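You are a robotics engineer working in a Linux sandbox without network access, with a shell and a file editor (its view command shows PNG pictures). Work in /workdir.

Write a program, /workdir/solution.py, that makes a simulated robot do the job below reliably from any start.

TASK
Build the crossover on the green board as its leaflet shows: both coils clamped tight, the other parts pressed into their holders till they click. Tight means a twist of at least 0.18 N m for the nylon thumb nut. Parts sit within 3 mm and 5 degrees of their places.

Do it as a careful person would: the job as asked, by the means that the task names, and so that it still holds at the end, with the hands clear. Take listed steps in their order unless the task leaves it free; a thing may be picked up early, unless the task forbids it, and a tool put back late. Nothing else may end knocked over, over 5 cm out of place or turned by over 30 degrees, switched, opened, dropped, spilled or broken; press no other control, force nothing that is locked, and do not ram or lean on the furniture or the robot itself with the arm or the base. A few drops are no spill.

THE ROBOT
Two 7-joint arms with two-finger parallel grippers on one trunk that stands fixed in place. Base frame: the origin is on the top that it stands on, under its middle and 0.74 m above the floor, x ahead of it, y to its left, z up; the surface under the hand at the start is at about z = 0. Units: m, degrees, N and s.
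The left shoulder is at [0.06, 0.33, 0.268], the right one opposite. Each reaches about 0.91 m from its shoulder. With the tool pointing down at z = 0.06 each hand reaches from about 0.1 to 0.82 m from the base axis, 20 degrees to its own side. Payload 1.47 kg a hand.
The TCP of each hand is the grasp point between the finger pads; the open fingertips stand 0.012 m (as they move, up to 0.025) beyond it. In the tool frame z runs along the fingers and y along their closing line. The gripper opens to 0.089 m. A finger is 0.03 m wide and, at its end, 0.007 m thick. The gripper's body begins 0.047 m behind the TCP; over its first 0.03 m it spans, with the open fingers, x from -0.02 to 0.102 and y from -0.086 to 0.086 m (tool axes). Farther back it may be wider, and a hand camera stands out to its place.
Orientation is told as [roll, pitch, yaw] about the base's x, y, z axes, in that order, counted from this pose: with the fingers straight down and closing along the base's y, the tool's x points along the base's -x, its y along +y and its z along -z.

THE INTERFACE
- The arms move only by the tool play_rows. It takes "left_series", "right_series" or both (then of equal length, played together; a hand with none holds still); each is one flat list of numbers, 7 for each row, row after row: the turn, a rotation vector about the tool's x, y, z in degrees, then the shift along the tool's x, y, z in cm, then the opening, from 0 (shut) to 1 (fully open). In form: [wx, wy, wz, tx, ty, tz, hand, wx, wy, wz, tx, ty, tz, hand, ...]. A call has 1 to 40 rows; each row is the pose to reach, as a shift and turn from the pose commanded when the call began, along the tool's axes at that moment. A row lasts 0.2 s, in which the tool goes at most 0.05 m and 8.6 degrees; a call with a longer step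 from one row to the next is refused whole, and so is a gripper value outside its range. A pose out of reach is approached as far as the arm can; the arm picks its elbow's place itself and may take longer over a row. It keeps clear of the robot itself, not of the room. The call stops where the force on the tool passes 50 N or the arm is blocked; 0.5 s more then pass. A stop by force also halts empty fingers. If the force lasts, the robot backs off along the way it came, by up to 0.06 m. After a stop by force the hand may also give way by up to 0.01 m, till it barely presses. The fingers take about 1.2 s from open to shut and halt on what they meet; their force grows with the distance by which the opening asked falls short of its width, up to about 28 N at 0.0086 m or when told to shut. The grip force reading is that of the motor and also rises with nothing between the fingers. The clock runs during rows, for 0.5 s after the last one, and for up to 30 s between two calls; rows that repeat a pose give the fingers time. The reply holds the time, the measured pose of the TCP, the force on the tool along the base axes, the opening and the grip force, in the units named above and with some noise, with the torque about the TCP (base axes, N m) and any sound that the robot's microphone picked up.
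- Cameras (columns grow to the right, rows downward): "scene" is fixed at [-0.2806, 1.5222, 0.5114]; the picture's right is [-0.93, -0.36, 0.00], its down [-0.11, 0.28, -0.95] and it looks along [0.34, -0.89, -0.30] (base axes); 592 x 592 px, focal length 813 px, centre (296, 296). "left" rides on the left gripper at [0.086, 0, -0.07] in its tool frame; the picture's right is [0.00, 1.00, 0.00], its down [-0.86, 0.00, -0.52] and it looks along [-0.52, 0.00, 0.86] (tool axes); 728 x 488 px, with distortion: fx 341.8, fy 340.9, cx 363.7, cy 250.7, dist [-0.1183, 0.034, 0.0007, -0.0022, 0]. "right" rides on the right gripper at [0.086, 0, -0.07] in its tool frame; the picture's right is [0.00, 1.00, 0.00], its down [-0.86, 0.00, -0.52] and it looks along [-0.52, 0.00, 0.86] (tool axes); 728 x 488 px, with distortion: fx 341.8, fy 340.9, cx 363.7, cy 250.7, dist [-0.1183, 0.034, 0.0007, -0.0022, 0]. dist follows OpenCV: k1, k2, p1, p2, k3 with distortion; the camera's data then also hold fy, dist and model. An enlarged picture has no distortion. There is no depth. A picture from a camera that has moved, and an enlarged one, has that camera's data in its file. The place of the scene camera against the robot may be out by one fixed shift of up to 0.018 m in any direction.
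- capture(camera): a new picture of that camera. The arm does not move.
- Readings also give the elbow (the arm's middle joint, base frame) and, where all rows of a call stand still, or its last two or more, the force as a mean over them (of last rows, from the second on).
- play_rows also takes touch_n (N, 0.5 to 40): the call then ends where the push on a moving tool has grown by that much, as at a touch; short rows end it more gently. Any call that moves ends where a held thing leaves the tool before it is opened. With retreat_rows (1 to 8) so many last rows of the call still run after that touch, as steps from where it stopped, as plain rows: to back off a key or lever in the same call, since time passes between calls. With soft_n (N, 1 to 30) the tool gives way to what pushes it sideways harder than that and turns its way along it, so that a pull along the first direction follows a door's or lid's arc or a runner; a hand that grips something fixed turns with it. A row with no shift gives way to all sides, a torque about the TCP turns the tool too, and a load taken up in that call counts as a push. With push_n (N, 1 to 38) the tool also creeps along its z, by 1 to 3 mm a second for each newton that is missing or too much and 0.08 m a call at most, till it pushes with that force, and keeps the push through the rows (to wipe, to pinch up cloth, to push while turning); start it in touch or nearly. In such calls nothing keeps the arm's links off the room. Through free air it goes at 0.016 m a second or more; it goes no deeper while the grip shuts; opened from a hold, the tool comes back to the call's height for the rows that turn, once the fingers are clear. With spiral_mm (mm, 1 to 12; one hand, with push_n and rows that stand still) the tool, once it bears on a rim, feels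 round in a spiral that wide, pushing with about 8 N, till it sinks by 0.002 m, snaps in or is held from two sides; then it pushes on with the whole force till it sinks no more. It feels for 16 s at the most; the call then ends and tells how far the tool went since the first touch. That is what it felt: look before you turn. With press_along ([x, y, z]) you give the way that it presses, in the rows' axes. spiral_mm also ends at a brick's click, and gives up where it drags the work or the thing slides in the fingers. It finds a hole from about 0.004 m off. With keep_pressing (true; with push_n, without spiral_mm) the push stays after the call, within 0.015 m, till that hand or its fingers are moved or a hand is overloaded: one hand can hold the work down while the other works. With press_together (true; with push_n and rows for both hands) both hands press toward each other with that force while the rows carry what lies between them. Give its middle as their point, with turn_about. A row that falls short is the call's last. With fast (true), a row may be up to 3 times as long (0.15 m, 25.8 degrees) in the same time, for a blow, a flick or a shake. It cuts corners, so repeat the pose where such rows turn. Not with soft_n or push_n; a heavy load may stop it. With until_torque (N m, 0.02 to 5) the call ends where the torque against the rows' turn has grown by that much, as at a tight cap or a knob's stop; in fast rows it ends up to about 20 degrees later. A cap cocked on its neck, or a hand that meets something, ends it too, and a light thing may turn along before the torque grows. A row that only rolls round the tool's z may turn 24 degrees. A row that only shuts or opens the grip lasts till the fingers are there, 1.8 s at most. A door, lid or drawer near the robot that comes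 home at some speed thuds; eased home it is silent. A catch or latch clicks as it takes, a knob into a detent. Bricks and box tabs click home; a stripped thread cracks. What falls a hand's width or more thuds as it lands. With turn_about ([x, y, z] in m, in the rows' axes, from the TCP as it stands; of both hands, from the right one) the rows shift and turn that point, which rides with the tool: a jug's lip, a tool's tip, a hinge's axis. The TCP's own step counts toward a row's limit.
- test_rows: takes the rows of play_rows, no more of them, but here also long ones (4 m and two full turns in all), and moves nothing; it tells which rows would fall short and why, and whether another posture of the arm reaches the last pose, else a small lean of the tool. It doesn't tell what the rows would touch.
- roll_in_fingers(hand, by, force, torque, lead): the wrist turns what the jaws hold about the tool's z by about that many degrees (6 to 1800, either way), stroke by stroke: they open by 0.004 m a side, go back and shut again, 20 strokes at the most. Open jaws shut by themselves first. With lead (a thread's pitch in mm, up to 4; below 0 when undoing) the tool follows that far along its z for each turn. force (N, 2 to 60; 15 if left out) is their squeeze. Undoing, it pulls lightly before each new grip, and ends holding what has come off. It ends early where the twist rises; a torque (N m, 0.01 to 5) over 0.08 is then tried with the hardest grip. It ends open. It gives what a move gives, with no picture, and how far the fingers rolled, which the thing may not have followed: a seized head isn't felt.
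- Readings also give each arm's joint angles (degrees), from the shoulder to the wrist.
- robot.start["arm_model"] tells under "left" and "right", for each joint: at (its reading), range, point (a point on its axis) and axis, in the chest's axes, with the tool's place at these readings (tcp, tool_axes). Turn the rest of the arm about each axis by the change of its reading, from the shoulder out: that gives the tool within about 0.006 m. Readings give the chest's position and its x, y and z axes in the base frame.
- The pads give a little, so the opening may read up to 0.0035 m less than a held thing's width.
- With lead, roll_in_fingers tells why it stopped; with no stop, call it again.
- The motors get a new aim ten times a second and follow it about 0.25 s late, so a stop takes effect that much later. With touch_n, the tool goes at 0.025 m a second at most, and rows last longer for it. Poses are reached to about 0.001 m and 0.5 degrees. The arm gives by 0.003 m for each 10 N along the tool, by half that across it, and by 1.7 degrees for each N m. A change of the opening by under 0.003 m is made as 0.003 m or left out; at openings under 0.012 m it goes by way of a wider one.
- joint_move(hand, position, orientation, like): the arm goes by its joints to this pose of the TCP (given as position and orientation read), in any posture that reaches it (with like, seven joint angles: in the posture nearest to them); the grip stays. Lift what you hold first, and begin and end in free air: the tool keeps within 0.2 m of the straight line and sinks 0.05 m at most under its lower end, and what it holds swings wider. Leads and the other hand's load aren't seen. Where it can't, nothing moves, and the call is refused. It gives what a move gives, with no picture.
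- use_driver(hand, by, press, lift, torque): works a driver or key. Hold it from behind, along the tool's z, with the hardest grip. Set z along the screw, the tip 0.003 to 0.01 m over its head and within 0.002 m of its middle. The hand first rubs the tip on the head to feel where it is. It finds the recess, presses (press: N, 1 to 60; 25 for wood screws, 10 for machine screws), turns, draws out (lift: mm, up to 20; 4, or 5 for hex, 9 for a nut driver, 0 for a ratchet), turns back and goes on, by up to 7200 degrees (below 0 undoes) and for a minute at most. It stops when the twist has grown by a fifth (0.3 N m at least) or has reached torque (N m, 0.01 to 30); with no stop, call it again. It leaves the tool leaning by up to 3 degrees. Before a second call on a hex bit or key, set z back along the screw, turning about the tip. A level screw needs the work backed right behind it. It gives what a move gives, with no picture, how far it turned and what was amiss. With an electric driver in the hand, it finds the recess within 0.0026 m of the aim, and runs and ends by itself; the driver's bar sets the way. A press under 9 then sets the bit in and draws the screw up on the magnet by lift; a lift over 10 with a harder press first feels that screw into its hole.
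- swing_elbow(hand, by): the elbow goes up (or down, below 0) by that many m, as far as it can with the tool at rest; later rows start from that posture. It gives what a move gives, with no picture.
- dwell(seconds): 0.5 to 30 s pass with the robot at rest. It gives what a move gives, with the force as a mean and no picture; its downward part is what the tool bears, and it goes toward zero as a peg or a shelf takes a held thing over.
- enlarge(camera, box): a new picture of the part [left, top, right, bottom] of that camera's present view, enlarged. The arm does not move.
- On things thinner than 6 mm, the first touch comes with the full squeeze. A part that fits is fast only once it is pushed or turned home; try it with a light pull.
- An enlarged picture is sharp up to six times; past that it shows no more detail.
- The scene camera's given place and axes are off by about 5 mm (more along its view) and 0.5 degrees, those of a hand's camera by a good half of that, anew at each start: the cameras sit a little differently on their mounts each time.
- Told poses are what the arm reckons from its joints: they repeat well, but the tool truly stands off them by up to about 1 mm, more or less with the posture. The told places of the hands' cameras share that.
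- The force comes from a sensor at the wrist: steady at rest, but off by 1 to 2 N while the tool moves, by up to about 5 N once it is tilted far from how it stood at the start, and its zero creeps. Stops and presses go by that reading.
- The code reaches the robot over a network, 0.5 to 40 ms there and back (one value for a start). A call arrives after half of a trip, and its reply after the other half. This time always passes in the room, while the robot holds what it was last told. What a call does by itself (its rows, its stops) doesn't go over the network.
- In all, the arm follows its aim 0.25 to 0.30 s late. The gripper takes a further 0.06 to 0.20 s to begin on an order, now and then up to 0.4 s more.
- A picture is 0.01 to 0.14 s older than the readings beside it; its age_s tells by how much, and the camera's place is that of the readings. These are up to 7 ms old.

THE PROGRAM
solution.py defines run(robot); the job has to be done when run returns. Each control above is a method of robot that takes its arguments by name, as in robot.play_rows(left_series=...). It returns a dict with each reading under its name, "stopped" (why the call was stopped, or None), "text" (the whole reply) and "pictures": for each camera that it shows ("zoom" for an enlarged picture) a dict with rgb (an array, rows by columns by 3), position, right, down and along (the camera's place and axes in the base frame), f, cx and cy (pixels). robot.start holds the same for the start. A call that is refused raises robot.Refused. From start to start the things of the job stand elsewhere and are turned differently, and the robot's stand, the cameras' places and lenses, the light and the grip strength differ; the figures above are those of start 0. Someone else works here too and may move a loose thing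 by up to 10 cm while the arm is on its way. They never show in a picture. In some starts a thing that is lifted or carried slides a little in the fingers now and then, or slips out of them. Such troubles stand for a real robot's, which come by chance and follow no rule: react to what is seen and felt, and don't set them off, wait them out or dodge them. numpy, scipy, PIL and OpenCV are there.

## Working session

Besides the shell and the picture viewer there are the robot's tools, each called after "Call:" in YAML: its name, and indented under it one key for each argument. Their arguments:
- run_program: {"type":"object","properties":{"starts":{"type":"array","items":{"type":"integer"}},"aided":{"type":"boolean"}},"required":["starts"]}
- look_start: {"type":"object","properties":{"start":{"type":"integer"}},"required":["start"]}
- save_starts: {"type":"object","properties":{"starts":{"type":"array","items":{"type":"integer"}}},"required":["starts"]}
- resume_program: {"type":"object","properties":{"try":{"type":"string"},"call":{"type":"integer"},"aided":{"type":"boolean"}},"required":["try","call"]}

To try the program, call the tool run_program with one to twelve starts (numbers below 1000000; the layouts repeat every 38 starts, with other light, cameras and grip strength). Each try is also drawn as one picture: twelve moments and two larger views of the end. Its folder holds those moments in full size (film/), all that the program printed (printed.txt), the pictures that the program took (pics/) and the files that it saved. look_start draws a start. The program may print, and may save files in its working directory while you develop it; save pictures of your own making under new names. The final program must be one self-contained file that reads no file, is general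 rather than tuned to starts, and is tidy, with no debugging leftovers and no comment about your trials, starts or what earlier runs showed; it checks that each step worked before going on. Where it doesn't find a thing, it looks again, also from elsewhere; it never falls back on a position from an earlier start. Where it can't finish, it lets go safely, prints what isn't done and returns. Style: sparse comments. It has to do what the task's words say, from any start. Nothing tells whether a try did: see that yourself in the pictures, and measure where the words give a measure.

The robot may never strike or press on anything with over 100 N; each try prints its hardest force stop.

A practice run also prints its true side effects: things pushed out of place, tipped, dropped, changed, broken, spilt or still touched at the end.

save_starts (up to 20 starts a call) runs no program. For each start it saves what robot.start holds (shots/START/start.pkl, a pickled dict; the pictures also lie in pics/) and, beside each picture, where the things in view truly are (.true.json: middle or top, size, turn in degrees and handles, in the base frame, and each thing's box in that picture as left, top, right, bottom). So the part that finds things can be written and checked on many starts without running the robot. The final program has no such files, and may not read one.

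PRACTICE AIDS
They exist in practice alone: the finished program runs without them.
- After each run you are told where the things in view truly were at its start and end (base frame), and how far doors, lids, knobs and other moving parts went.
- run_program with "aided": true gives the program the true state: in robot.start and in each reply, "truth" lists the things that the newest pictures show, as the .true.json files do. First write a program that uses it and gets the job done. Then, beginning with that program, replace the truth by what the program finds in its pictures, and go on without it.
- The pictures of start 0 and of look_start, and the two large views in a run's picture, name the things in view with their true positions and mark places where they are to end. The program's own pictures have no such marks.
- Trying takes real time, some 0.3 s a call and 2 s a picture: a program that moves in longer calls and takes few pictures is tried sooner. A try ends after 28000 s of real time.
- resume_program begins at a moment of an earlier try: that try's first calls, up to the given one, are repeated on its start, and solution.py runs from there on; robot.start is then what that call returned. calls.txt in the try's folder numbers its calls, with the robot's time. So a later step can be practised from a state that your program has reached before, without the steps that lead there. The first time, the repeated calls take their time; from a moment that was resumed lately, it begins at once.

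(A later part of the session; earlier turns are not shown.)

```bash
cd /workdir && cat src/f_watch.py src/d_motion.py
```

```text
# ---------------------------------------------------------------- keeping track of things

Find = namedtuple('Find', 'merit kind pose views')
SURVEY_HEIGHT = 0.36
# Where the left hand looks from, as x, y and yaw; the right hand's are their mirror images.
OUTLOOKS = [(0.3, 0.2, 0), (0.28, 0.3, -90), (0.44, 0.25, 180), (0.22, 0.1, 180), (0.44, 0.58, 180), (0.2, 0.6, 180),
            (0.28, 0.45, 90)]
LIKELY, SURE = 0.42, 0.58


def apart(matrix, other):
    return np.linalg.norm((matrix - other)[:3, 3])


def rests_alike(matrix, other):
    return apart(matrix, other) < 0.012 and np.abs(matrix[2, :3]) @ np.abs(other[2, :3]) > 0.9


def same_way_round(kind, matrix, other):
    return max((matrix @ flip for flip in alike(kind)), key=lambda flipped: (flipped * other)[:3, 1:3].sum(0) @ (0.1, 1))


class Watcher(Planner):
    def look(self, arm):
        return View(self.robot.capture(camera=arm.name)['pictures'][arm.name], arm, self.arms)

    def look_from(self, goals, arms):
        """A view from one of these tool poses, the earlier the better; none if they are all out of reach."""
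        ways = [(way.cost + 0.15 * rank, way) for arm in arms for rank, way in enumerate(self.ways(arm, goals, OPEN, 0)) if way]
        for _, way in sorted(ways, key=lambda pair: pair[0])[:3]:
            try:
                self.hover(way)
            except NoWay:
                continue
            if way.arm.opening < OPEN - 3 * MM:
                self.grip(way.arm, OPEN)
            return [self.look(way.arm)]
        return []

    def look_round(self, swing=0):
        return [view for arm in self.arms for x, y, yaw in OUTLOOKS for view in self.look_from(
            [downward((x, y * arm.side, SURVEY_HEIGHT), (yaw + swing + more) * arm.side) for more in (0, 15, -15)], [arm])]

    def survey(self):
        """Finds the board, the leaflet, the parts and whatever else stands on the table."""
        for arm in self.arms:
            self.move(arm, shift((SURVEY_HEIGHT - arm.tool[2, 3]) * Z) @ arm.aim)
        views = []
        for swing in (0, 40):
            views += self.look_round(swing)
            for arm in self.arms:
                arm.table_chroma = table_chroma([view for view in views if view.arm is arm])
            self.board = find_board(views)
            if self.board is not None:
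                break
        else:
            raise Stuck('the board is not to be seen')
        foot = find_leaflet(views, self.board)
        self.scenery = [] if foot is None else leaflet_solids(foot)
        self.clutter, self.floor = Clutter(views, board_solids(self.board)[:1]), 0
        self.clutter.clear(self.solids())
        arms = sorted(self.arms, key=lambda arm: arm.side * self.board[1, 3])
        close = [view for arm in arms for yaw in (90, 180, -90) for view in self.look_at_board(arm, yaw)]
        close += [view for view in views if np.linalg.norm(view.eye - self.board[:3, 3]) < 0.6]
        for arm, swing in zip(arms[::-1], (0.5, 0)):
            mine = [view for view in close if view.arm is arm]
            if mine:
                self.board = calibrate(arm, mine, self.board, self.scenery[:2], swing)
        self.things = [Thing(step.kind, self.board, lost=True) for step in STEPS]
        self.place_lost(views, LIKELY)

    def look_at_board(self, arm, yaw):
        inward = unit((arm.base - self.board[:3, 3]) * (1, 1, 0))
        offsets = (0, 0.04, 0.08, -0.04, 0.12, -0.08, 0.16)
        return self.look_from([downward(self.board[:3, 3] + inward * offset + 0.16 * Z, yaw) for offset in offsets], [arm])

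    def is_vacant(self, matrix, skip):
        """Whether a part may have its middle here."""
        solids = TRUNK + self.arms[0].pedestal + self.arms[1].pedestal + board_solids(self.board)[:1] + self.part_solids(skip)
        return (distances(np.minimum(matrix[:3, 3], (1, 1, 5 * MM)), solids + self.scenery[:2]).min() > 4 * MM
                and matrix[0, 3] > -0.15 and apart(matrix, self.board) < 0.7)

    def spot(self, views, kind, colour, skip=None):
        """Parts of a kind that the views seem to show, apart from those that are known."""
        hiding = board_solids(self.board)[:1] + self.scenery[:2] + self.part_solids(skip)
        poses = []
        guessed = [guess for view in views for guess in guesses(view, kind, colour, hiding)]
        for _, matrix in sorted(guessed, key=lambda guess: guess[0]):
            if self.is_vacant(matrix, skip) and not any(rests_alike(matrix, other) for other in poses):
                poses.append(matrix)
        return [find for matrix in poses for find in self.examine(views, kind, matrix) if self.is_vacant(find.pose, skip)]

    def examine(self, views, kind, matrix):
        views = sorted((view for view in views if shows(view, kind, matrix, self.scenery[:2])),
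                       key=lambda view: np.linalg.norm(view.eye - matrix[:3, 3]))[:4]
        if not views:
            return []
        matrix, quality, colour, table = fit_resting(views, kind, matrix)
        return [Find((quality + 0.2 * colour * (kind.colour != 'coil')) * min(0.5 + 2 * table, 1), kind, matrix, views)]

    def accept(self, thing, find):
        stayed = not thing.lost and rests_alike(find.pose, thing.pose)
        matrix = same_way_round(thing.kind, find.pose, thing.pose) if stayed else find.pose
        thing.pose, surety = directed(find.views, thing.kind, matrix, min(thing.surety, 15) * stayed)
        thing.surety, thing.lost = surety / len(find.views), False
        self.clutter.clear([solid_of(thing.kind, thing.pose)])

    def place_lost(self, views, least):
        for washed_out in (False, True):
            kinds = dict.fromkeys(thing.kind for thing in self.things if thing.lost)
            finds = [find for kind in kinds for find in self.spot(views, kind, 'any' if washed_out else kind.colour)]
            for find in sorted(finds, key=lambda find: -find.merit):
                thing = next((thing for thing in self.things if thing.lost and thing.kind is find.kind), None)
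                if thing and find.merit > least and self.is_vacant(find.pose, thing):
                    self.accept(thing, find)

    def search(self, thing):
        """Looks for a lost part, first where it was last and then all round."""
        views = []
        for yaw in (180, 90, -90, 0):
            inward = unit((0.3, 0, 0) - thing.pose[:3, 3] * (1, 1, 0))
            goals = [downward(thing.pose[:3, 3] * (1, 1, 0) + inward * offset + height * Z, yaw + swing)
                     for height, offset in ((0.2, 0), (0.25, 0.06), (0.32, 0.14)) for swing in (0, 30, -30)]
            views += self.look_from(goals, self.arms)
            self.place_lost(views, SURE if len(views) < 3 else LIKELY)
            if not thing.lost:
                return
        self.place_lost(views + self.look_round(20), LIKELY)

    def candidates(self, kind):
        for thing in self.things:
            if thing.kind is kind and thing.lost:
                self.search(thing)
        things = [thing for thing in self.things if thing.kind is kind and not thing.seated and not thing.lost]
        if not things:
            raise Stuck(f'the {kind.name} is not to be seen')
        return things

    def sight(self, arm, thing):
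        """Finds a part anew from the hand that hovers over it."""
        views = [self.look(arm)]
        finds = self.examine(views, thing.kind, thing.pose)
        finds += [find for colour in (thing.kind.colour, 'any') for find in self.spot(views, thing.kind, colour, thing)]
        find = max(finds, key=lambda find: find.merit - 0.05 * (not rests_alike(find.pose, thing.pose)), default=None)
        if not find or find.merit < LIKELY:
            thing.lost = True
            raise Trouble(f'the {thing.kind.name} is no longer where it was')
        self.accept(thing, find)

    def see_held(self, view, arm):
        """The pose of the part that an arm holds."""
        kind, matrix = arm.load.kind, arm.tool @ inverse(arm.hold)
        fitted, quality = fit_held(view, kind, matrix, arm.tool)
        return fitted if quality > 0.2 else matrix

    def check_way_round(self, views, arm, matrix):
        thing = arm.load
        thing.pose, thing.surety = directed(views, thing.kind, matrix, min(thing.surety, 8))
        arm.hold = plain_hold(thing.kind, inverse(thing.pose) @ arm.tool)
        if not np.allclose(thing.pose, matrix):
            raise Trouble(f'the {thing.kind.name} is the other way round')

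    def inspect(self, arm, over_board=False):
        """Finds how a part sits in the hand, and where the board under it is."""
        view = self.look(arm)
        matrix = self.see_held(view, arm)
        arm.hold = plain_hold(arm.load.kind, inverse(matrix) @ arm.tool)
        if over_board:
            hiding = self.part_solids() + [solid_of(arm.load.kind, matrix)]
            board, quality = fit_board([view], self.board, on_table(0.0015, 0.3), hiding)
            if quality > 0.35:
                self.board = board

    def inspect_offer(self, giver, taker):
        """Finds the part between the hands from both their cameras."""
        views = [self.look(giver), self.look(taker)]
        matrix = self.see_held(views[0], giver)
        giver.hold = inverse(matrix) @ giver.tool
        middle = nearest_on_ray(views[1].eye, self.see_held(views[1], giver)[:3, 3], views[0].eye, matrix[:3, 3])
        self.check_way_round(views[:1 + (giver.load.kind.shape == 'can')], giver, pose(matrix[:3, :3], middle))
        return giver.tool @ inverse(giver.hold)

# ---------------------------------------------------------------- moving without collisions

Way = namedtuple('Way', 'cost arm joints hover goal')
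HOVER = 0.085
LEAST_GAP = 0.0015
PEDESTAL_BERTH = 0.02
TRANSIT_GAPS = (0.02, 0.02, 0.014, 0.009)
JOINT_SWEEP = (0.7, 0.7, 0.4, 0.5, 0.3, 0.3, 0.12)


def board_solids(board):
    studs = [block(board @ shift(place), (0.006, 0.006, 2 * (kind.size[2] + STUD_OVER_COIL)), True)
             for kind, _, place in STEPS if kind in (LARGE_COIL, SMALL_COIL)]
    return [block(board @ shift(-BOARD_TOP / 2 * Z), (0.201, 0.291, BOARD_TOP))] + rims(board) + studs


def leaflet_solids(foot):
    """The leaflet, its stand, the table under it and the wall behind it."""
    return [block(foot @ turn(LEAFLET_LEAN * Y) @ shift((0.003, 0, 0.149)), (0.016, 0.43, 0.31)),
            block(foot @ shift((0.14, 0, 0.08)), (0.12, 0.42, 0.16)),
            block(foot @ shift(0.1 * X), (0.2, 0.42, 0)),
            block(shift(foot[:3, 3] + (0.42, 0, 0.5)), (0.4, 3, 1))]


class Mover:
    def __init__(self, robot):
        self.robot = robot
        self.arms = [Arm(name, robot.start) for name in ('left', 'right')]
        self.things, self.scenery, self.barred = [], [], []
        self.board = self.clutter = None
        self.floor, self.clicked = SURVEY_FLOOR, False
        self.random = np.random.default_rng(0)

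    def other(self, arm):
        return self.arms[arm is self.arms[0]]

    def solids(self, skip=None):
        solids = TRUNK + self.arms[0].pedestal + self.arms[1].pedestal + self.scenery + self.part_solids(skip)
        return solids + (board_solids(self.board) if self.board is not None else [])

    def part_solids(self, skip=None):
        away = [skip] + [arm.load for arm in self.arms]
        return [solid_of(thing.kind, thing.pose) for thing in self.things if thing not in away and not thing.lost]

    def room(self, points, skip=None):
        """Distance of each point from the nearest thing."""
        lowest = points[..., 2].min(initial=1) - 0.09
        solids = [solid for solid in self.solids(skip) if solid.pose[2, 3] + np.linalg.norm(solid.half) > lowest]
        room = distances(points, solids).min(-1)
        return np.minimum(room, self.clutter.gaps(points)) if self.clutter else room

    def gaps(self, arm, joints, width, skip=None, neighbour=None):
        """Least distance of the arm from anything around it, and from the table."""
        middles, radii = arm.balls(joints, width)
        upper, wrist, other = arm.UPPER_ARM, arm.WRIST, self.other(arm)
        others, other_radii = neighbour or other.balls(other.rest[None], OPEN)
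        big, others_big = radii > 0.004, other_radii > 0.004
        other_radii = other_radii + np.where(other_radii > 0.044, 0.03, 0.01)
        gaps = [(self.room(middles[:, upper:], skip) - radii[upper:]).min(1),
                ball_gaps(middles[:, wrist:], radii[wrist:], middles[:, :upper], radii[:upper] + 0.016),
                ball_gaps(middles[:, big], radii[big], others[:, others_big], other_radii[others_big])]
        return np.min(gaps, 0), (middles[..., 2] - radii)[:, wrist:].min(1) - self.floor

    def hand_gaps(self, arm, goals, width, skip):
        """Distance of the hand from anything around it, and from its own pedestal."""
        hand = hand_balls(width)
        middles = hand[:, :3] @ goals[:, :3, :3].transpose(0, 2, 1) + goals[:, None, :3, 3]
        rooms = self.room(middles, skip), distances(middles, arm.pedestal).min(-1)
        return [(room - hand[:, 3]).min(1) for room in rooms]

    def ways(self, arm, goals, width, back=HOVER, skip=None, neighbour=None, straight=False, least=LEAST_GAP):
        """For each goal, the best way to come to it from a hover pose; None where there is none."""
        goals, ways = np.array(goals), [None] * len(goals)
        away = unit((0 if straight else Z) - goals[:, :3, 2]) * back
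        gap, berth = self.hand_gaps(arm, goals, width, skip)
        allowed = gap > LEAST_GAP
        for barred in [goal for owner, goal in self.barred if owner is arm]:
            allowed &= np.abs((goals - barred) * (1, 1, 1, 50)).max((1, 2)) > 0.1
        if not allowed.any():
            return ways
        joints, index = arm.postures(goals[allowed])
        index = np.flatnonzero(allowed)[index]
        cost = arm.awkwardness(joints) + 100 * np.maximum(PEDESTAL_BERTH - berth[index], 0)
        load, arm.load = arm.load, None
        for part in (0, 0.15, 0.4, 0.65, 1) if back else (1,):
            if not len(index):
                break
            stops = goals[index]
            stops[:, :3, 3] += away[index] * part
            joints, reached = arm.follow(stops, joints, 4 if part else 1)
            gap, height = self.gaps(arm, joints, width, skip or load, neighbour)
            cost += 20 * np.maximum(0.012 - gap, 0)
            keep = reached & (gap > least) & (height > 0.5 * MM)
            for k in np.flatnonzero(keep & (part > 0.5)):
                i, total = index[k], cost[k] + 0.15 * np.abs(joints[k] - arm.joints).max() + 3 * (1 - part)
                if not ways[i] or total < ways[i].cost:
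                    ways[i] = Way(total, arm, joints[k], stops[k], goals[i])
            joints, index, cost = joints[keep], index[keep], cost[keep]
        arm.load = load
        return ways

    def best_way(self, *arguments, **options):
        return min(filter(None, self.ways(*arguments, **options)), key=lambda way: way.cost, default=None)

    def passable(self, arm, start, end, neighbour, margin):
        sweep = (np.abs(end - start) * JOINT_SWEEP).max()
        parts = np.linspace(0, 1, int(sweep / margin) + 3)
        gap = np.minimum(*self.gaps(arm, start + parts[:, None] * (end - start), arm.width, neighbour=neighbour))
        near_ends = np.minimum(gap[0] + 5 * margin * sweep * parts, gap[-1] + 5 * margin * sweep * (1 - parts)) - 3 * MM
        return (gap >= np.minimum(near_ends, margin)).all()

    def waypoints(self, arm, start, end, neighbour, margin):
        """Clear postures over both ends and between them."""
        ends = np.repeat([start, end], 16, 0)
        lifted = arm.forward(ends)[0]
        lifted[:, :3, 3] += self.random.uniform((-0.06, -0.06, 0.02), (0.06, 0.06, 0.18), (len(ends), 3))
        along, raised, astray = self.random.random((3, 240, 1))
        vias = start + np.clip(1.6 * along - 0.3, 0, 1) * (end - start)
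        vias[:, 1:6] += raised * (arm.rest - vias)[:, 1:6] * np.sin(np.pi * along)
        vias = np.vstack([arm.rest, arm.follow(lifted, ends)[0], vias + self.random.normal(0, 0.5, vias.shape) * astray])
        gap = np.minimum(*self.gaps(arm, vias, arm.width, None, neighbour))
        return vias[arm.in_range(vias) & (gap > 1.3 * margin) & (np.abs(np.sin(vias[:, 5])) > 0.2)][:110]

    def route(self, arm, end, margin, direct):
        """Postures that lead to the given one along clear, straight lines of the joints."""
        other = self.other(arm)
        neighbour = other.balls(other.joints[None], other.width)
        if direct and self.passable(arm, arm.joints, end, neighbour, margin):
            return [end]
        nodes = np.vstack([arm.joints, end, self.waypoints(arm, arm.joints, end, neighbour, margin)])
        lengths = np.linalg.norm((nodes - nodes[:, None]) * JOINT_SWEEP, axis=2) + 0.25
        lengths[0, 1] = lengths[1, 0] = 0
        clear = set()
        for _ in range(900):
            onward, path = dijkstra(lengths, indices=1, return_predecessors=True)[1], [0]
            if onward[0] < 0:
                break
            while path[-1] != 1:
                path.append(onward[path[-1]])
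            for a, b in sorted(set(zip(path, path[1:])) - clear, key=min):
                if not self.passable(arm, nodes[a], nodes[b], neighbour, margin):
                    lengths[a, b] = lengths[b, a] = 0
                    lengths[[a, b]] += 0.03 * (lengths[[a, b]] > 0)
                    break
                clear.add((a, b))
            else:
                return [*nodes[path[1:-1]], end]
        raise NoWay(f'no clear route for the {arm.name} arm')

    def call(self, control, **arguments):
        try:
            reply = getattr(self.robot, control)(**arguments)
        except self.robot.Refused as refusal:
            raise NoWay(f'{control} was refused: {refusal}') from None
        for arm in self.arms:
            arm.read(reply)
        self.clicked |= 'snap' in reply['text']
        return reply

    def check_load(self, arm):
        if arm.load and arm.width < min(arm.load.kind.size) / 2:
            self.lose(arm, arm.load)

    @staticmethod
    def lose(arm, thing):
        arm.load, thing.pose, thing.lost, thing.surety = None, arm.tool @ inverse(arm.hold), True, 0
        raise Trouble(f'the {thing.kind.name} slipped out of the {arm.name} hand')

    def travel(self, arm, joints, goal):
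        for attempt, margin in enumerate(TRANSIT_GAPS):
            try:
                for via in self.route(arm, joints, margin, direct=not attempt):
                    self.swing(arm, via, goal if via is joints else None)
                return
            except NoWay:
                if attempt == len(TRANSIT_GAPS) - 1:
                    raise

    def swing(self, arm, joints, goal=None):
        """One line of the joints, taken in halves where it strays far or the robot will not take it whole."""
        tools = arm.forward(np.linspace(arm.joints, joints, 20))[0]
        tool, places = tools[-1] if goal is None else goal, tools[:, :3, 3]
        line = np.linspace(places[0], places[-1], 20)
        try:
            if np.linalg.norm(places - line, axis=1).max() > 0.17 or places[:, 2].min() < line[:, 2].min() - 0.04:
                raise NoWay('the hand would stray from its line')
            reply = self.call('joint_move', hand=arm.name, position=tool[:3, 3].tolist(),
                              orientation=to_angles(tool), like=np.degrees(joints).tolist())
        except NoWay:
            whole = np.abs(joints - arm.joints).max()
            if whole < 0.35:
                raise
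            self.swing(arm, (arm.joints + joints) / 2)
            if np.abs(joints - arm.joints).max() > 0.8 * whole:
                raise
            return self.swing(arm, joints, goal)
        arm.aim = arm.tool if reply['stopped'] else tool
        if reply['stopped']:
            self.grip(arm, arm.opening)
            raise Trouble(f'the {arm.name} arm was stopped: {reply["stopped"]}')
        self.check_load(arm)

    def park(self, arm):
        if np.abs(arm.joints - arm.rest).max() > 0.15:
            self.travel(arm, arm.rest, arm.rest_pose)

    def hover(self, way):
        if not self.other(way.arm).load:
            self.park(self.other(way.arm))
        try:
            self.travel(way.arm, way.joints, way.hover)
        except NoWay:
            self.barred.append((way.arm, way.goal))
            raise

    def rows(self, arm, goal, step, pause=0):
        change = inverse(arm.aim) @ goal
        spin, way = rotation_of(change), change[:3, 3]
        count = int(np.clip(np.ceil(max(np.linalg.norm(way) / step, np.linalg.norm(spin) / 8)), 1, 40 - pause))
        parts = np.minimum(np.arange(1, count + pause + 1) / count, 1)
        return {arm.name + '_series': [float(value) for part in parts
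                                       for value in (*spin * part, *way * 100 * part, arm.opening / OPEN)]}

    def reaches(self, arm, goal):
        return 'short' not in self.robot.test_rows(**self.rows(arm, goal, 0.02))['text']

    def move(self, arm, goal, step=0.04, pause=0, **feel):
        reply = self.call('play_rows', **self.rows(arm, goal, step, pause), **feel)
        arm.aim = arm.tool if reply['stopped'] or 'push_n' in feel or 'short by' in reply['text'] else goal
        self.check_load(arm)
        return reply

    def press(self, arm, force, pause=5, **feel):
        """Presses down, leaning toward the arm's base against the way in which the arm gives."""
        way = unit(0.2 * unit((arm.base - arm.aim[:3, 3]) * (1, 1, 0)) * ('spiral_mm' not in feel) - Z)
        return self.move(arm, arm.aim, pause=pause, push_n=force, press_along=(way @ arm.aim[:3, :3]).tolist(), **feel)

    def move_freely(self, arm, goal):
        reply = self.move(arm, goal)
        if reply['stopped'] or np.linalg.norm((arm.tool - goal)[:3, 3]) > 4 * MM:
            if arm.load:
                self.grip(arm, arm.opening)
            raise Trouble(f'the {arm.name} hand fell short: {reply["stopped"]}')

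    def grip(self, arm, opening):
        arm.opening = min(opening, OPEN)
        self.move(arm, arm.aim)
```

```bash
cd /workdir && cat src/c_vision.py
```

```text
# ---------------------------------------------------------------- pictures

MARGIN = 50
NEAR = np.ones((5, 5), np.uint8)
BEVEL = {'disc': 0.0001, 'box': 0.00023, 'can': 0.001}
HUB = (0.018, 0.018, 0.004)
COMPASS = np.array([heading(yaw)[:2] for yaw in np.arange(0, 360, 22.5)])
HALF_TURN = np.array([turn(yaw * Z) for yaw in range(0, 180, 6)])
FULL_EDGE = 16000
DARK, DIM, BRIGHT = range(3)
TABLE, GREY, GREEN, BLUE, RED, ORANGE, YELLOW = range(7)
# Each hue as logarithms of red and blue over green, counted from the table's.
PALETTE = {
    TABLE: [(0, 0), (0.04, -0.08)],
    GREY: [(-0.14, 0.25)],
    GREEN: [(-0.38, 0.07), (-0.7, -0.08)],
    BLUE: [(-0.3, 0.62), (-0.55, 0.82)],
    RED: [(0.3, 0.17), (0.7, 0.03), (1.2, 0.08)],
    ORANGE: [(0.27, -0.22), (0.45, -0.6), (0.52, -1.1)],
    YELLOW: [(-0.08, -0.45), (0, -0.8), (0.08, -1.2)],
}


def sample(image, pixels):
    grid = np.float32(pixels).reshape(-1, pixels.shape[-2], 2)
    values = cv2.remap(image, grid, None, cv2.INTER_NEAREST if image.dtype == np.uint8 else cv2.INTER_LINEAR)
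    return values.reshape(pixels.shape[:-1] + image.shape[2:])


def grown(mask, pixels):
    brush = cv2.getStructuringElement(cv2.MORPH_ELLIPSE, (2 * abs(pixels) + 1,) * 2)
    return (cv2.dilate if pixels > 0 else cv2.erode)(np.uint8(mask), brush) > 0


class View:
    """A picture from a hand's camera, without distortion."""

    def __init__(self, picture, arm, arms):
        self.arm, self.tool, rgb = arm, arm.tool, picture['rgb']
        self.focal = np.array([picture['f'], picture.get('fy', picture['f'])])
        self.centre = np.array([picture['cx'], picture['cy']])
        self.filled = np.ones(rgb.shape[:2], np.uint8)
        if 'dist' in picture:
            lens = np.vstack([np.c_[np.diag(self.focal), self.centre], Z])
            size = tuple(side + 2 * MARGIN for side in rgb.shape[1::-1])
            maps = cv2.initUndistortRectifyMap(lens, np.array(picture['dist']), None,
                                               lens + np.outer(X + Y, MARGIN * Z), size, cv2.CV_32FC1)
            rgb = cv2.remap(rgb, *maps, cv2.INTER_CUBIC, borderMode=cv2.BORDER_REPLICATE)
            self.filled, self.centre = cv2.remap(self.filled, *maps, cv2.INTER_NEAREST), self.centre + MARGIN
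        self.rgb, self.masks = rgb, {}
        self.balls = [each.balls(each.joints[None], each.width) for each in arms]
        self.fixed = TRUNK + arms[0].pedestal + arms[1].pedestal

    @property
    def camera(self):
        return self.tool @ self.arm.mount

    @property
    def eye(self):
        return self.camera[:3, 3]

    def project(self, points):
        local = placed(inverse(self.camera), points)
        return local[..., :2] / np.maximum(local[..., 2:], 0.01) * self.focal + self.centre

    def on_level(self, pixels, height):
        rays = np.insert((pixels - self.centre) / self.focal, 2, 1, -1) @ self.camera[:3, :3].T
        return self.eye + rays * (height - self.eye[2]) / np.minimum(rays[..., 2:], -0.01)

    def cover(self, solids):
        mask = np.zeros_like(self.filled)
        for solid in solids:
            points = placed(solid.pose, corners(solid))
            points = points[(points - self.eye) @ self.camera[:3, 2] > 0.02]
            if len(points) > 2:
                cv2.fillConvexPoly(mask, cv2.convexHull(np.int32(self.project(points) * 8)), 1, shift=3)
        return mask > 0

    @cached_property
    def shown(self):
        """Where the picture is not taken up by the robot."""
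        mask = self.filled & ~self.cover(self.fixed)
        for middles, radii in self.balls:
            depths = (middles[0] - self.eye) @ self.camera[:3, 2]
            for pixel, radius, depth in zip(self.project(middles[0]), radii, depths):
                if depth > radius + 0.02:
                    cv2.circle(mask, np.int32(pixel), int(self.focal[0] * (radius + 2 * MM) / depth), 0, -1)
        return mask

    def values(self, channels=slice(3)):
        return cv2.GaussianBlur(np.float32(self.rgb[..., channels]) + 12, (0, 0), 0.8)

    def chroma(self):
        tones = np.log(self.values())
        return tones[..., ::2] - tones[..., 1:2]

    def steps(self):
        """Gradients of the tones, with their angles doubled so that both ways across an edge count alike."""
        steps = np.zeros((2, *self.filled.shape), np.float32)
        for values in map(self.values, range(3)):
            level = cv2.dilate(values, NEAR) + cv2.erode(values, NEAR)
            right, down = (cv2.Sobel(values, -1, *order, scale=1 / 4) / level for order in ((1, 0), (0, 1)))
            steps += right ** 2 - down ** 2, 2 * right * down
        return steps / 3

    @cached_property
    def steepness(self):
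        return np.sqrt(cv2.magnitude(*self.steps()))

    @cached_property
    def edges(self):
        """A pyramid of the edges, in which weak and strong ones peak alike."""
        peaks = cv2.dilate(self.steepness, NEAR)
        levels = [np.int16(np.dstack(FULL_EDGE * self.steps() / (peaks ** 2 + 0.018 ** 2)))]
        while len(levels) < 5:
            levels.append(cv2.pyrDown(levels[-1]))
        return levels

    @cached_property
    def hues(self):
        red, blue = cv2.split(self.chroma() - self.arm.table_chroma)
        hues, least = np.zeros_like(self.filled), np.inf
        for hue, colours in PALETTE.items():
            misfit = np.min([(red - r) ** 2 + (blue - b) ** 2 for r, b in colours], 0)
            hues[misfit < least], least = hue, np.minimum(misfit, least)
        return hues

    def contrast(self, values):
        """Logarithm of the values over those of the table nearby."""
        tones, table = np.log(values), np.float32(self.hues == TABLE) + 1e-3
        sums = [cv2.GaussianBlur(cv2.resize(image, None, fx=1 / 8, fy=1 / 8, interpolation=cv2.INTER_AREA), (0, 0), 4)
                for image in (tones * table, table)]
        return tones - cv2.resize(sums[0] / sums[1], tones.shape[::-1])

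    @cached_property
    def shades(self):
        return np.uint8(np.digitize(self.contrast(self.values().max(2)), (-1, 0.1)))

    @cached_property
    def unlike_table(self):
        red, green, blue = (self.contrast(self.values(channel)) for channel in range(3))
        return (np.max([red, green, blue], 0) > 0.18) | (np.hypot(red - green, blue - green) > 0.16) | (self.shades == DARK)


# ---------------------------------------------------------------- fitting shapes to edges

def ring(radius, height, count=48):
    angles = np.linspace(0, 2 * np.pi, count + 1)
    return np.c_[radius * np.cos(angles), radius * np.sin(angles), np.full(count + 1, height)]


def corners(solid):
    if solid.round:
        return np.vstack([ring(solid.round, side * solid.half[2], 24) for side in (1, -1)])
    return np.array(list(product((1, -1), repeat=3))) * solid.half


def pieces(line):
    return np.stack([line[:-1], line[1:]], 1)


def straight(start, end, pitch):
    return pieces(np.linspace(start, end, int(np.linalg.norm(end - start) / pitch) + 4)[1:-1])


def outline(solid, eye, pitch=0.002):
    """The edges of a solid that face the eye, in short pieces."""
    eye, half, lines = placed(inverse(solid.pose), eye), solid.half, []
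    if solid.round:
        for side in (1, -1):
            arcs = pieces(ring(solid.round, side * half[2], int(2 * np.pi * solid.round / pitch) + 8))
            lines.append(arcs[(side * eye[2] > half[2]) | (arcs.mean(1)[:, :2] @ eye[:2] > solid.round ** 2)])
            swing = side * np.arccos(solid.round / max(np.hypot(*eye[:2]), solid.round))
            foot = solid.round * heading(np.degrees(np.arctan2(eye[1], eye[0]) + swing))
            lines.append(straight(foot - half * Z, foot + half * Z, pitch)[:None if swing else 0])
    else:
        for axis, *sides in product(range(3), (1, -1), (1, -1)):
            outward, way = np.roll((0, *sides), axis), np.roll(X, axis)
            if (outward * eye > half).any():
                lines.append(straight((outward - way) * half, (outward + way) * half, pitch))
    return placed(solid.pose, np.vstack(lines))


def polygon(*points):
    return np.vstack([np.linspace(start, end, 4)[:-1] for start, end in zip(points, points[1:])] + [points[-1]]) * MM


def fittings(kind):
    """Outlines of the holes and metal pieces on a part, each with the normal of its face."""
    length, depth, height = np.array(kind.size) / 2
    if kind.shape == 'disc':
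        holes = [(ring(0.0028 if kind is NUT else 0.0033, side * height, 12), side * Z) for side in (1, -1)]
        return holes + [(ring(HUB[0] / 2, -height, 24), -Z)] * (kind is NUT)
    if kind.shape == 'can':
        return [(ring(length - 0.0025, height, 32), Z)]
    contact = polygon((0, 3, 2), (0, 3, 6), (0, -3, 6), (0, -3, 2))
    lines = [(contact + (side * length, 0, -height), side * X) for side in (1, -1)]
    for x in (0.006, -0.006) if kind is PLUG else ():
        hole = polygon((-2.75, 0, 0), (2.75, 0, 0), (2.75, 0, 5.5), (-2.75, 0, 5.5), (-2.75, 0, 0))
        lines += [(hole + (x, depth, 0), Y), (ring(0.0026, height + 0.0003, 10) + x * X, Z)]
    return lines


def lettering(kind):
    """Points in the band of print on a part, each with the normal of its face."""
    length, depth, height = kind.size
    if kind.shape == 'can':
        return [(normal * length / 2 + (0.16 * height + z) * Z, normal) for normal in ring(1, 0, 40) for z in (MM, -MM)]
    spots = product((1, -1), np.arange(-0.3 * length, 0.3 * length, 0.0015), (MM, -MM)) if kind is not PLUG else ()
    return [((x, side * depth / 2, 0.23 * height + z), side * Y) for side, x, z in spots]


def part_edges(kind, matrix, eye, plain):
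    """The edges of a part that face the eye; when plain, without the marks that tell which way round it is."""
    local, size = placed(inverse(matrix), eye), np.array(kind.size)
    if kind is NUT:
        edges = outline(block(shift(HUB[2] / 2 * Z), size - (0.001, 0.001, HUB[2]), True), local)
    else:
        edges = outline(block(np.eye(4), size - 2 * BEVEL[kind.shape] * (Z if kind.shape == 'can' else 1), kind.shape != 'box'), local)
    if kind.shape == 'can':
        near = (np.abs(edges[..., 2] * np.sign(local[2]) - size[2] / 2 + BEVEL['can']) < 1e-6).all(1) & (abs(local[2]) > size[2] / 2)
        edges[near] *= 1 + 2 * BEVEL['can'] * np.array((-1, -1, 1)) / size
    if not plain or kind.shape == 'disc':
        edges = np.vstack([edges] + [pieces(line) for line, normal in fittings(kind) if unit(local - line[0]) @ normal > 0.2])
    return placed(matrix, edges)


def alike(kind):
    """Turns that change which way round a part is, and leave its outline as it is."""
    return [np.eye(4), turn(180 * Y), turn(180 * Z), turn(180 * X)][:4 if kind is PLUG else 2]


def silver_evidence(view, kind, matrix, scale):
    """Whether the top of a can steps down in brightness all round, as at the edge of its silver end."""
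    radius, top = kind.size[0] / 2, kind.size[2] / 2
    facing, red = unit(placed(inverse(matrix), view.eye) - top * Z)[2], np.log(view.values(0))
    slips = scale * ground((-2.5, 2.6), (-2.5, 2.6), 0.5).reshape(-1, 1, 3)[..., :2]
    inner, outer = (sample(red, view.project(placed(matrix, ring(radius - inset, top, 24))) + slips)
                    for inset in (0.0035, 0.0016))
    step = np.percentile(inner - outer, 25, axis=1).max()
    enough = 0.4 * (max(facing, 0.3) * min(scale / 2, 1)) ** 2
    return 30 * np.clip(step / enough - 1, -1, 1) * np.interp(facing, (0.2, 0.35), (0, 1))


def mark_evidence(view, kind, matrix):
    """Counts the print and fittings that show where this pose has them, less those that are missing."""
    lines = fittings(kind) if kind.shape == 'box' else []
    marks = lettering(kind) + [(point, normal) for line, normal in lines for point in line]
    points, normals = (np.array(column) for column in zip(*marks))
    facing = (unit(placed(inverse(matrix), view.eye) - points) * normals).sum(1)
    pixels = view.project(placed(matrix, points))
    scale = view.focal[0] * MM / np.linalg.norm(view.eye - matrix[:3, 3])
    seen = np.clip(sample(view.steepness, pixels + scale / 4 * COMPASS[::2, None]).max(0) / 0.04 - 1, -0.5, 1)
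    evidence = seen @ (np.clip(2 * facing - 0.5, 0, 1) * sample(view.filled, pixels))
    if kind.shape == 'can':
        evidence = evidence / 2 + silver_evidence(view, kind, matrix, scale)
    return evidence * min(scale / 2, 1) ** 2


def directed(views, kind, matrix, bias=0):
    """Of the poses that look alike in shape, the one that the marks bear out, and by how much."""
    if kind.shape == 'disc':
        return matrix, np.inf
    evidence = [sum(mark_evidence(view, kind, matrix @ flip) for view in views) for flip in alike(kind)]
    evidence[0] += bias
    best, second = np.argsort(evidence)[:-3:-1]
    return matrix @ alike(kind)[best], evidence[best] - evidence[second]


def rims(board, margin=0.0):
    solids = []
    for kind, _, place in STEPS:
        if kind.shape != 'disc':
            rim, height = 2 * (RIM_WIDTH[kind.shape] + margin), RIM_HEIGHT[kind.shape]
            size = (kind.size[1] + rim, kind.size[0] + rim, height)
            solids.append(block(board @ shift(place + height / 2 * Z), size, kind.shape == 'can'))
    return solids


def board_edges(board, eye):
    sheet = block(board, (*np.multiply(BOARD_HALF, 2), 0))
    mouths = [block(solid.pose @ shift(solid.half * Z), solid.half * (2, 2, 0), solid.round > 0) for solid in rims(board, -0.003)]
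    tops = [outline(solid, placed(solid.pose, Z), 0.004) for solid in [sheet] + mouths]
    return np.vstack(tops + [outline(solid, eye, 0.004) for solid in rims(board)])


def evolve(merit, size, count, rounds):
    """The offset, in standard deviations, at which a merit is greatest."""
    random, mean, root = np.random.default_rng(0), np.zeros(size), np.eye(size)
    for number in range(rounds):
        tries = mean + random.normal(size=(count * (1 if number else 3), size)) @ root.T
        best = tries[np.argsort(-merit(tries, root))[:count // 8]]
        root = np.linalg.cholesky((best - mean).T @ (best - mean) / len(best) + 1e-8 * np.eye(size))
        mean = best.mean(0)
    return mean


def align(sights, spread, caution=0.003, count=160, rounds=16):
    """Small moves that lay edges onto those in the pictures, and how well they then lie.

    A sight is a view, the edges' pieces and the frames in which they may move. For each frame the
    spread gives how far, as three shifts and three turns.
    """
    spread, fits = np.ravel(spread), []
    for view, edges, frames in sights:
        points, ends = edges.mean(1), view.project(edges)
        pixels, (right, down) = view.project(points), (ends[:, 1] - ends[:, 0]).T
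        moves = [np.broadcast_to(axis, points.shape) if shifts else np.cross(np.radians(axis), points - matrix[:3, 3])
                 for matrix in frames for shifts in (True, False) for axis in matrix[:3, :3].T]
        slopes = [(view.project(points + 1e-3 * far * move) - pixels) * 1e3 for far, move in zip(spread, moves) if far]
        facing = np.c_[down ** 2 - right ** 2, -2 * right * down] / (np.hypot(right, down)[:, None] + 1e-6)
        if len(edges):
            fits.append((view, np.float32(pixels), np.float32(slopes).reshape(len(slopes), -1), np.float32(facing)))
    length = FULL_EDGE * sum(np.linalg.norm(facing, axis=1).sum() for *_, facing in fits) + 1e-6

    def agreement(tries, root):
        total = np.zeros(len(tries))
        for view, pixels, slopes, facing in fits:
            level = int(np.clip(np.log2(np.sqrt(((root.T @ slopes) ** 2).sum(0).mean()) + 1e-6), 0, 4))
            moved = pixels + (np.float32(tries) @ slopes).reshape(len(tries), -1, 2)
            total += sample(view.edges[level], moved / 2 ** level).reshape(len(tries), -1) @ facing.ravel() * 1.6 ** level
        return total / length

    size = np.count_nonzero(spread)
    best = evolve(lambda tries, root: agreement(tries, root) - caution * (tries ** 2).sum(1), size, count, rounds)
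    offsets = np.zeros(len(spread))
    offsets[spread > 0] = best * spread[spread > 0]
    return [shift(row[:3]) @ turn(row[3:]) for row in offsets.reshape(-1, 6)], agreement(best[None], np.zeros((size, size)))[0]


def in_sight(view, edges, solids=()):
    return edges[sample(view.shown & ~view.cover(solids), view.project(edges.mean(1))) > 0]


# ---------------------------------------------------------------- finding things

def ground(xs, ys, pitch):
    return np.dstack(np.meshgrid(np.arange(*xs, pitch), np.arange(*ys, pitch), 0, indexing='ij'))


def readings(views, image, points):
    """What each view's image holds at some points; NaN where it does not show them."""
    values = []
    for view in views:
        pixels = view.project(points)
        value = np.float32(sample(image(view), pixels))
        value[sample(view.shown, pixels) == 0] = np.nan
        values.append(value)
    return np.array(values)


def share(values):
    """Mean over the views that show a point."""
    return np.nansum(values, 0) / np.maximum(np.isfinite(values).sum(0), 1)


def table_chroma(views):
    colours = readings(views, View.chroma, ground((0.1, 0.45), (-0.35, 0.35), 0.01)).reshape(-1, 2)
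    middle = np.nanmedian(colours, 0)
    return np.median(colours[np.linalg.norm(colours - middle, axis=1) < 0.1], 0)


def on_table(far, swing):
    return far, far, 0, 0, 0, swing


def fit_board(views, board, spread, solids=()):
    (move,), quality = align([(view, in_sight(view, board_edges(board, view.eye), solids), [board]) for view in views], spread, 0)
    return board @ move, quality


def find_board(views):
    cells = ground((0, 0.7), (-0.7, 0.7), 0.005) + BOARD_TOP * Z
    green = share(readings(views, lambda view: np.uint8(view.hues == GREEN), cells)) > 0.3
    count, labels, stats, _ = cv2.connectedComponentsWithStats(np.uint8(grown(grown(green, 3), -3)))
    if count < 2:
        return None
    patch = cells[labels == 1 + stats[1:, cv2.CC_STAT_AREA].argmax()]
    middle, (first, second), yaw = cv2.minAreaRect(np.float32(patch[:, :2]))
    guesses = [shift((*middle, BOARD_TOP)) @ turn((yaw + 90 * (first > second) + half) * Z) for half in (0, 180)]
    board, quality = max((fit_board(views, guess, on_table(0.008, 3)) for guess in guesses), key=lambda fit: fit[1])
    return board if quality > 0.15 else None


def calibrate(arm, views, board, solids, swing):
    """Finds how an arm's camera sits on its mount from views of the board; returns where they show the board."""
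    for part in (1, 0.5, 0.25):
        sights = [(view, in_sight(view, board_edges(board, view.eye), solids), [board, view.camera]) for view in views]
        spread = part * np.array([on_table(0.003, swing), (0.002,) * 3 + (0.3,) * 3])
        (move, slip), _ = align(sights, spread, 0, 240, 26)
        board, arm.mount = board @ move, arm.mount @ inverse(slip)
    return board


def find_leaflet(views, board):
    """The frame at the middle of the leaflet's foot, if it stands behind the board."""
    half, lean = LEAFLET_SIZE[0] / 2, turn(LEAFLET_LEAN * Y)
    border = np.array([(0, y, 0.012) for y in np.linspace(-half, half, 16)[1:-1]]
                      + [(0, y, z) for y in (0.012 - half, half - 0.012) for z in np.linspace(0.02, 0.12, 6)])
    beside = np.vstack([border[:14] * (1, 1, 0) - 0.012 * X, placed(lean, border[14:] * (1, 1.12, 1))])
    points = np.vstack([placed(lean, border), beside])
    guess = shift(board[:3, 3] * (1, 1, 0) + 0.2 * X)

    def foot(offset):
        return guess @ shift((0.05 * offset[0], 0.1 * offset[1], 0)) @ turn(8 * offset[2] * Z)

    def merit(tries, _=None):
        hues = readings(views, lambda view: view.hues, np.array([placed(foot(offset), points) for offset in tries]))
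        wanted = np.repeat([GREY, TABLE], len(border))
        return share(np.where(np.isnan(hues), np.nan, hues == wanted)).mean(1)

    best = evolve(merit, 3, 200, 10)
    return foot(best) if merit([best])[0] > 0.75 else None


def resting(kind):
    """Ways in which a part can rest on the table, leaving out those that look alike."""
    return [shift(reach_along(kind, rest, Z) * Z) @ rest for rest in (turn(90 * X), np.eye(4), turn(90 * Y))[:2 + (kind.shape == 'box')]]


def coloured(view, colour):
    """Where a view has the colour of a kind of part."""
    if colour not in view.masks:
        hues, shades = view.hues, view.shades
        if colour == 'any':
            mask = view.unlike_table
        elif colour == 'white':
            mask = (hues == GREY) & (shades == BRIGHT)
        elif colour == 'black':
            mask = (hues == GREY) & (shades == DIM) | (shades == DARK)
        elif colour == 'coil':
            mask = (hues == GREY) | (hues == ORANGE) | (shades == DARK)
        else:
            mask = hues == {'green': GREEN, 'blue': BLUE, 'red': RED, 'orange': ORANGE, 'yellow': YELLOW}[colour]
        view.masks = {colour: np.uint8(grown(grown(mask, 2), -2))}
    return view.masks[colour]


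def guesses(view, kind, colour, solids):
    """Poses of a part that would explain the blots of a colour in a view, each with its misfit."""
    mask = grown(grown(coloured(view, colour) & view.shown & ~view.cover(solids), -1), 1)
    shape, found = corners(solid_of(kind, np.eye(4))), []
    for contour in cv2.findContours(np.uint8(mask), cv2.RETR_EXTERNAL, cv2.CHAIN_APPROX_SIMPLE)[0]:
        extent = (contour[:, 0] @ COMPASS.T).max(0) + 0.5
        middle = extent @ COMPASS / 8
        place = view.on_level(middle, 0.01)
        scale = view.focal[0] / ((place - view.eye) @ view.camera[:3, 2])
        if scale < 400 or not 0.5 < 2 * (extent - COMPASS @ middle).max() / scale / np.linalg.norm(kind.size) < 1.4:
            continue
        for rest in resting(kind):
            place = view.on_level(middle, rest[2, 3]) * (1, 1, 0)
            poses = shift(place) @ HALF_TURN @ rest
            errors = extent - (view.project(shape @ poses[:, :3, :3].transpose(0, 2, 1) + poses[:, None, :3, 3]) @ COMPASS.T).max(1)
            misfits = (errors - errors @ COMPASS @ COMPASS.T / 8).std(1) / scale + np.abs(errors.mean(1)) / scale / 2
            if misfits.min() < 0.004:
                found.append((misfits.min(), poses[misfits.argmin()]))
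    return found


def colour_match(view, kind, matrix):
    """How much of the part's colour there is inside its outline, and how much table around it."""
    inside = view.project(placed(matrix, np.array(list(product((-0.3, -0.1, 0.1, 0.3), repeat=3))) * kind.size))
    border = view.project(placed(matrix, corners(solid_of(kind, np.eye(4))))) - inside.mean(0)
    around = inside.mean(0) + 1.35 * (border @ COMPASS.T).max(0)[:, None] * COMPASS
    mask = coloured(view, kind.colour)
    return (sample(mask, inside).mean() - sample(mask & view.shown, around).mean(),
            (sample(view.hues, around) == TABLE).mean())


def shows(view, kind, matrix, solids=()):
    pixels = view.project(placed(matrix, corners(solid_of(kind, np.eye(4)))))
    return sample(view.shown & ~view.cover(solids), pixels).mean() > 0.7


def fit_part(views, kind, matrix, spread, tool=None):
    """A part's pose near the given one, and how well the views bear it out. With a tool, the spread is in its axes."""
    def refine(matrix, part):
        pivot = pose(np.eye(3) if tool is None else tool[:3, :3], matrix[:3, 3])
        sights = [(view, part_edges(kind, matrix, view.eye, tool is None), [pivot]) for view in views]
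        if tool is None:
            sights = [(view, in_sight(view, edges), frames) for view, edges, frames in sights]
        (move,), quality = align(sights, part * np.array(spread), count=32 * np.count_nonzero(spread), rounds=12)
        return pivot @ move @ inverse(pivot) @ matrix, quality

    return max(refine(matrix, 0.3), refine(refine(matrix, 1)[0], 0.3), key=lambda fit: fit[1])


def fit_resting(views, kind, matrix):
    swings = kind.shape == 'box' or abs(matrix[2, 2]) < 0.5
    matrix, quality = fit_part(views, kind, matrix, on_table(0.004, 8 * swings))
    return matrix, quality, *np.mean([colour_match(view, kind, matrix) for view in views], 0)


def fit_held(view, kind, matrix, tool):
    """A held part's pose; it is taken to have turned, or to have moved along the line of sight, only on good evidence."""
    moved, quality = fit_part([view], kind, matrix, (0.004, 0.001, 0.004, 0, 0, 0), tool)
    turned, better = fit_part([view], kind, matrix, (0.004, 0.001, 0.004, 2, 6, 2), tool)
    turned = nearest_alike(kind, turned, matrix)
    if better > quality + 0.03 and np.linalg.norm(rotation_of(inverse(matrix) @ turned)) > 5:
        moved, quality = turned, better
    ray, stiffness = unit(moved[:3, 3] - view.eye), np.array((1, 1, 0.15))
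    back = (ray * stiffness) @ (matrix - moved)[:3, 3] / ((ray * stiffness) @ ray + 0.4)
    return shift(ray * back) @ moved, quality


def nearest_on_ray(eye, point, other_eye, other_point):
    ways = np.column_stack([point - eye, other_eye - other_point])
    return eye + ways[:, 0] * np.linalg.lstsq(ways, other_eye - eye, rcond=None)[0][0]


# ---------------------------------------------------------------- other things on the table

def bare_table(view, known):
    """Where a view shows the table, or known things that lie low on it."""
    plain = (view.hues == TABLE) & (np.abs(view.chroma()[..., 0] - view.arm.table_chroma[0]) < 0.13) & (view.shown > 0)
    plain = grown(grown(plain & ~grown(view.steepness > 0.045, 1), -1), 1)
    _, labels, stats, _ = cv2.connectedComponentsWithStats(np.uint8(plain), connectivity=4)
    areas = np.r_[0, stats[1:, cv2.CC_STAT_AREA]]
    return np.uint8(grown((areas > areas.max() / 2)[labels], 2) | view.cover(known))


class Clutter:
    """The space through which no view sees the table, as heights over a grid."""
    CELL = 0.01
    LEVELS = (np.arange(40) + 0.5) * CELL

    def __init__(self, views, known):
        self.cells = ground((0, 0.7), (-0.9, 0.9), self.CELL)
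        masks = {view: bare_table(view, known) for view in views}
        self.bare = share(readings(views, masks.get, self.cells)) > 0
        self.heights, standing = np.zeros(self.bare.shape), ~self.bare
        for level in self.LEVELS[self.LEVELS < SURVEY_FLOOR]:
            seen = readings(views, masks.get, self.cells + level * Z)
            standing &= np.isfinite(seen).any(0) & (share(seen) == 0)
            self.heights += standing * self.CELL
        self.heights *= grown(grown(self.heights > 0, -1), 2)
        self.room = None

    def clear(self, solids):
        near = distances(self.cells, solids).min(-1) < 0.015
        if self.heights[near].any():
            self.heights[near], self.room = 0, None

    def gaps(self, points):
        if self.room is None:
            self.room = (distance_transform_edt(self.LEVELS > self.heights[..., None]) - 0.5) * self.CELL
        index = (points - self.cells[0, 0] - self.LEVELS[0] * Z) / self.CELL
        return map_coordinates(self.room, np.moveaxis(index, -1, 0), order=1, mode='nearest')
```

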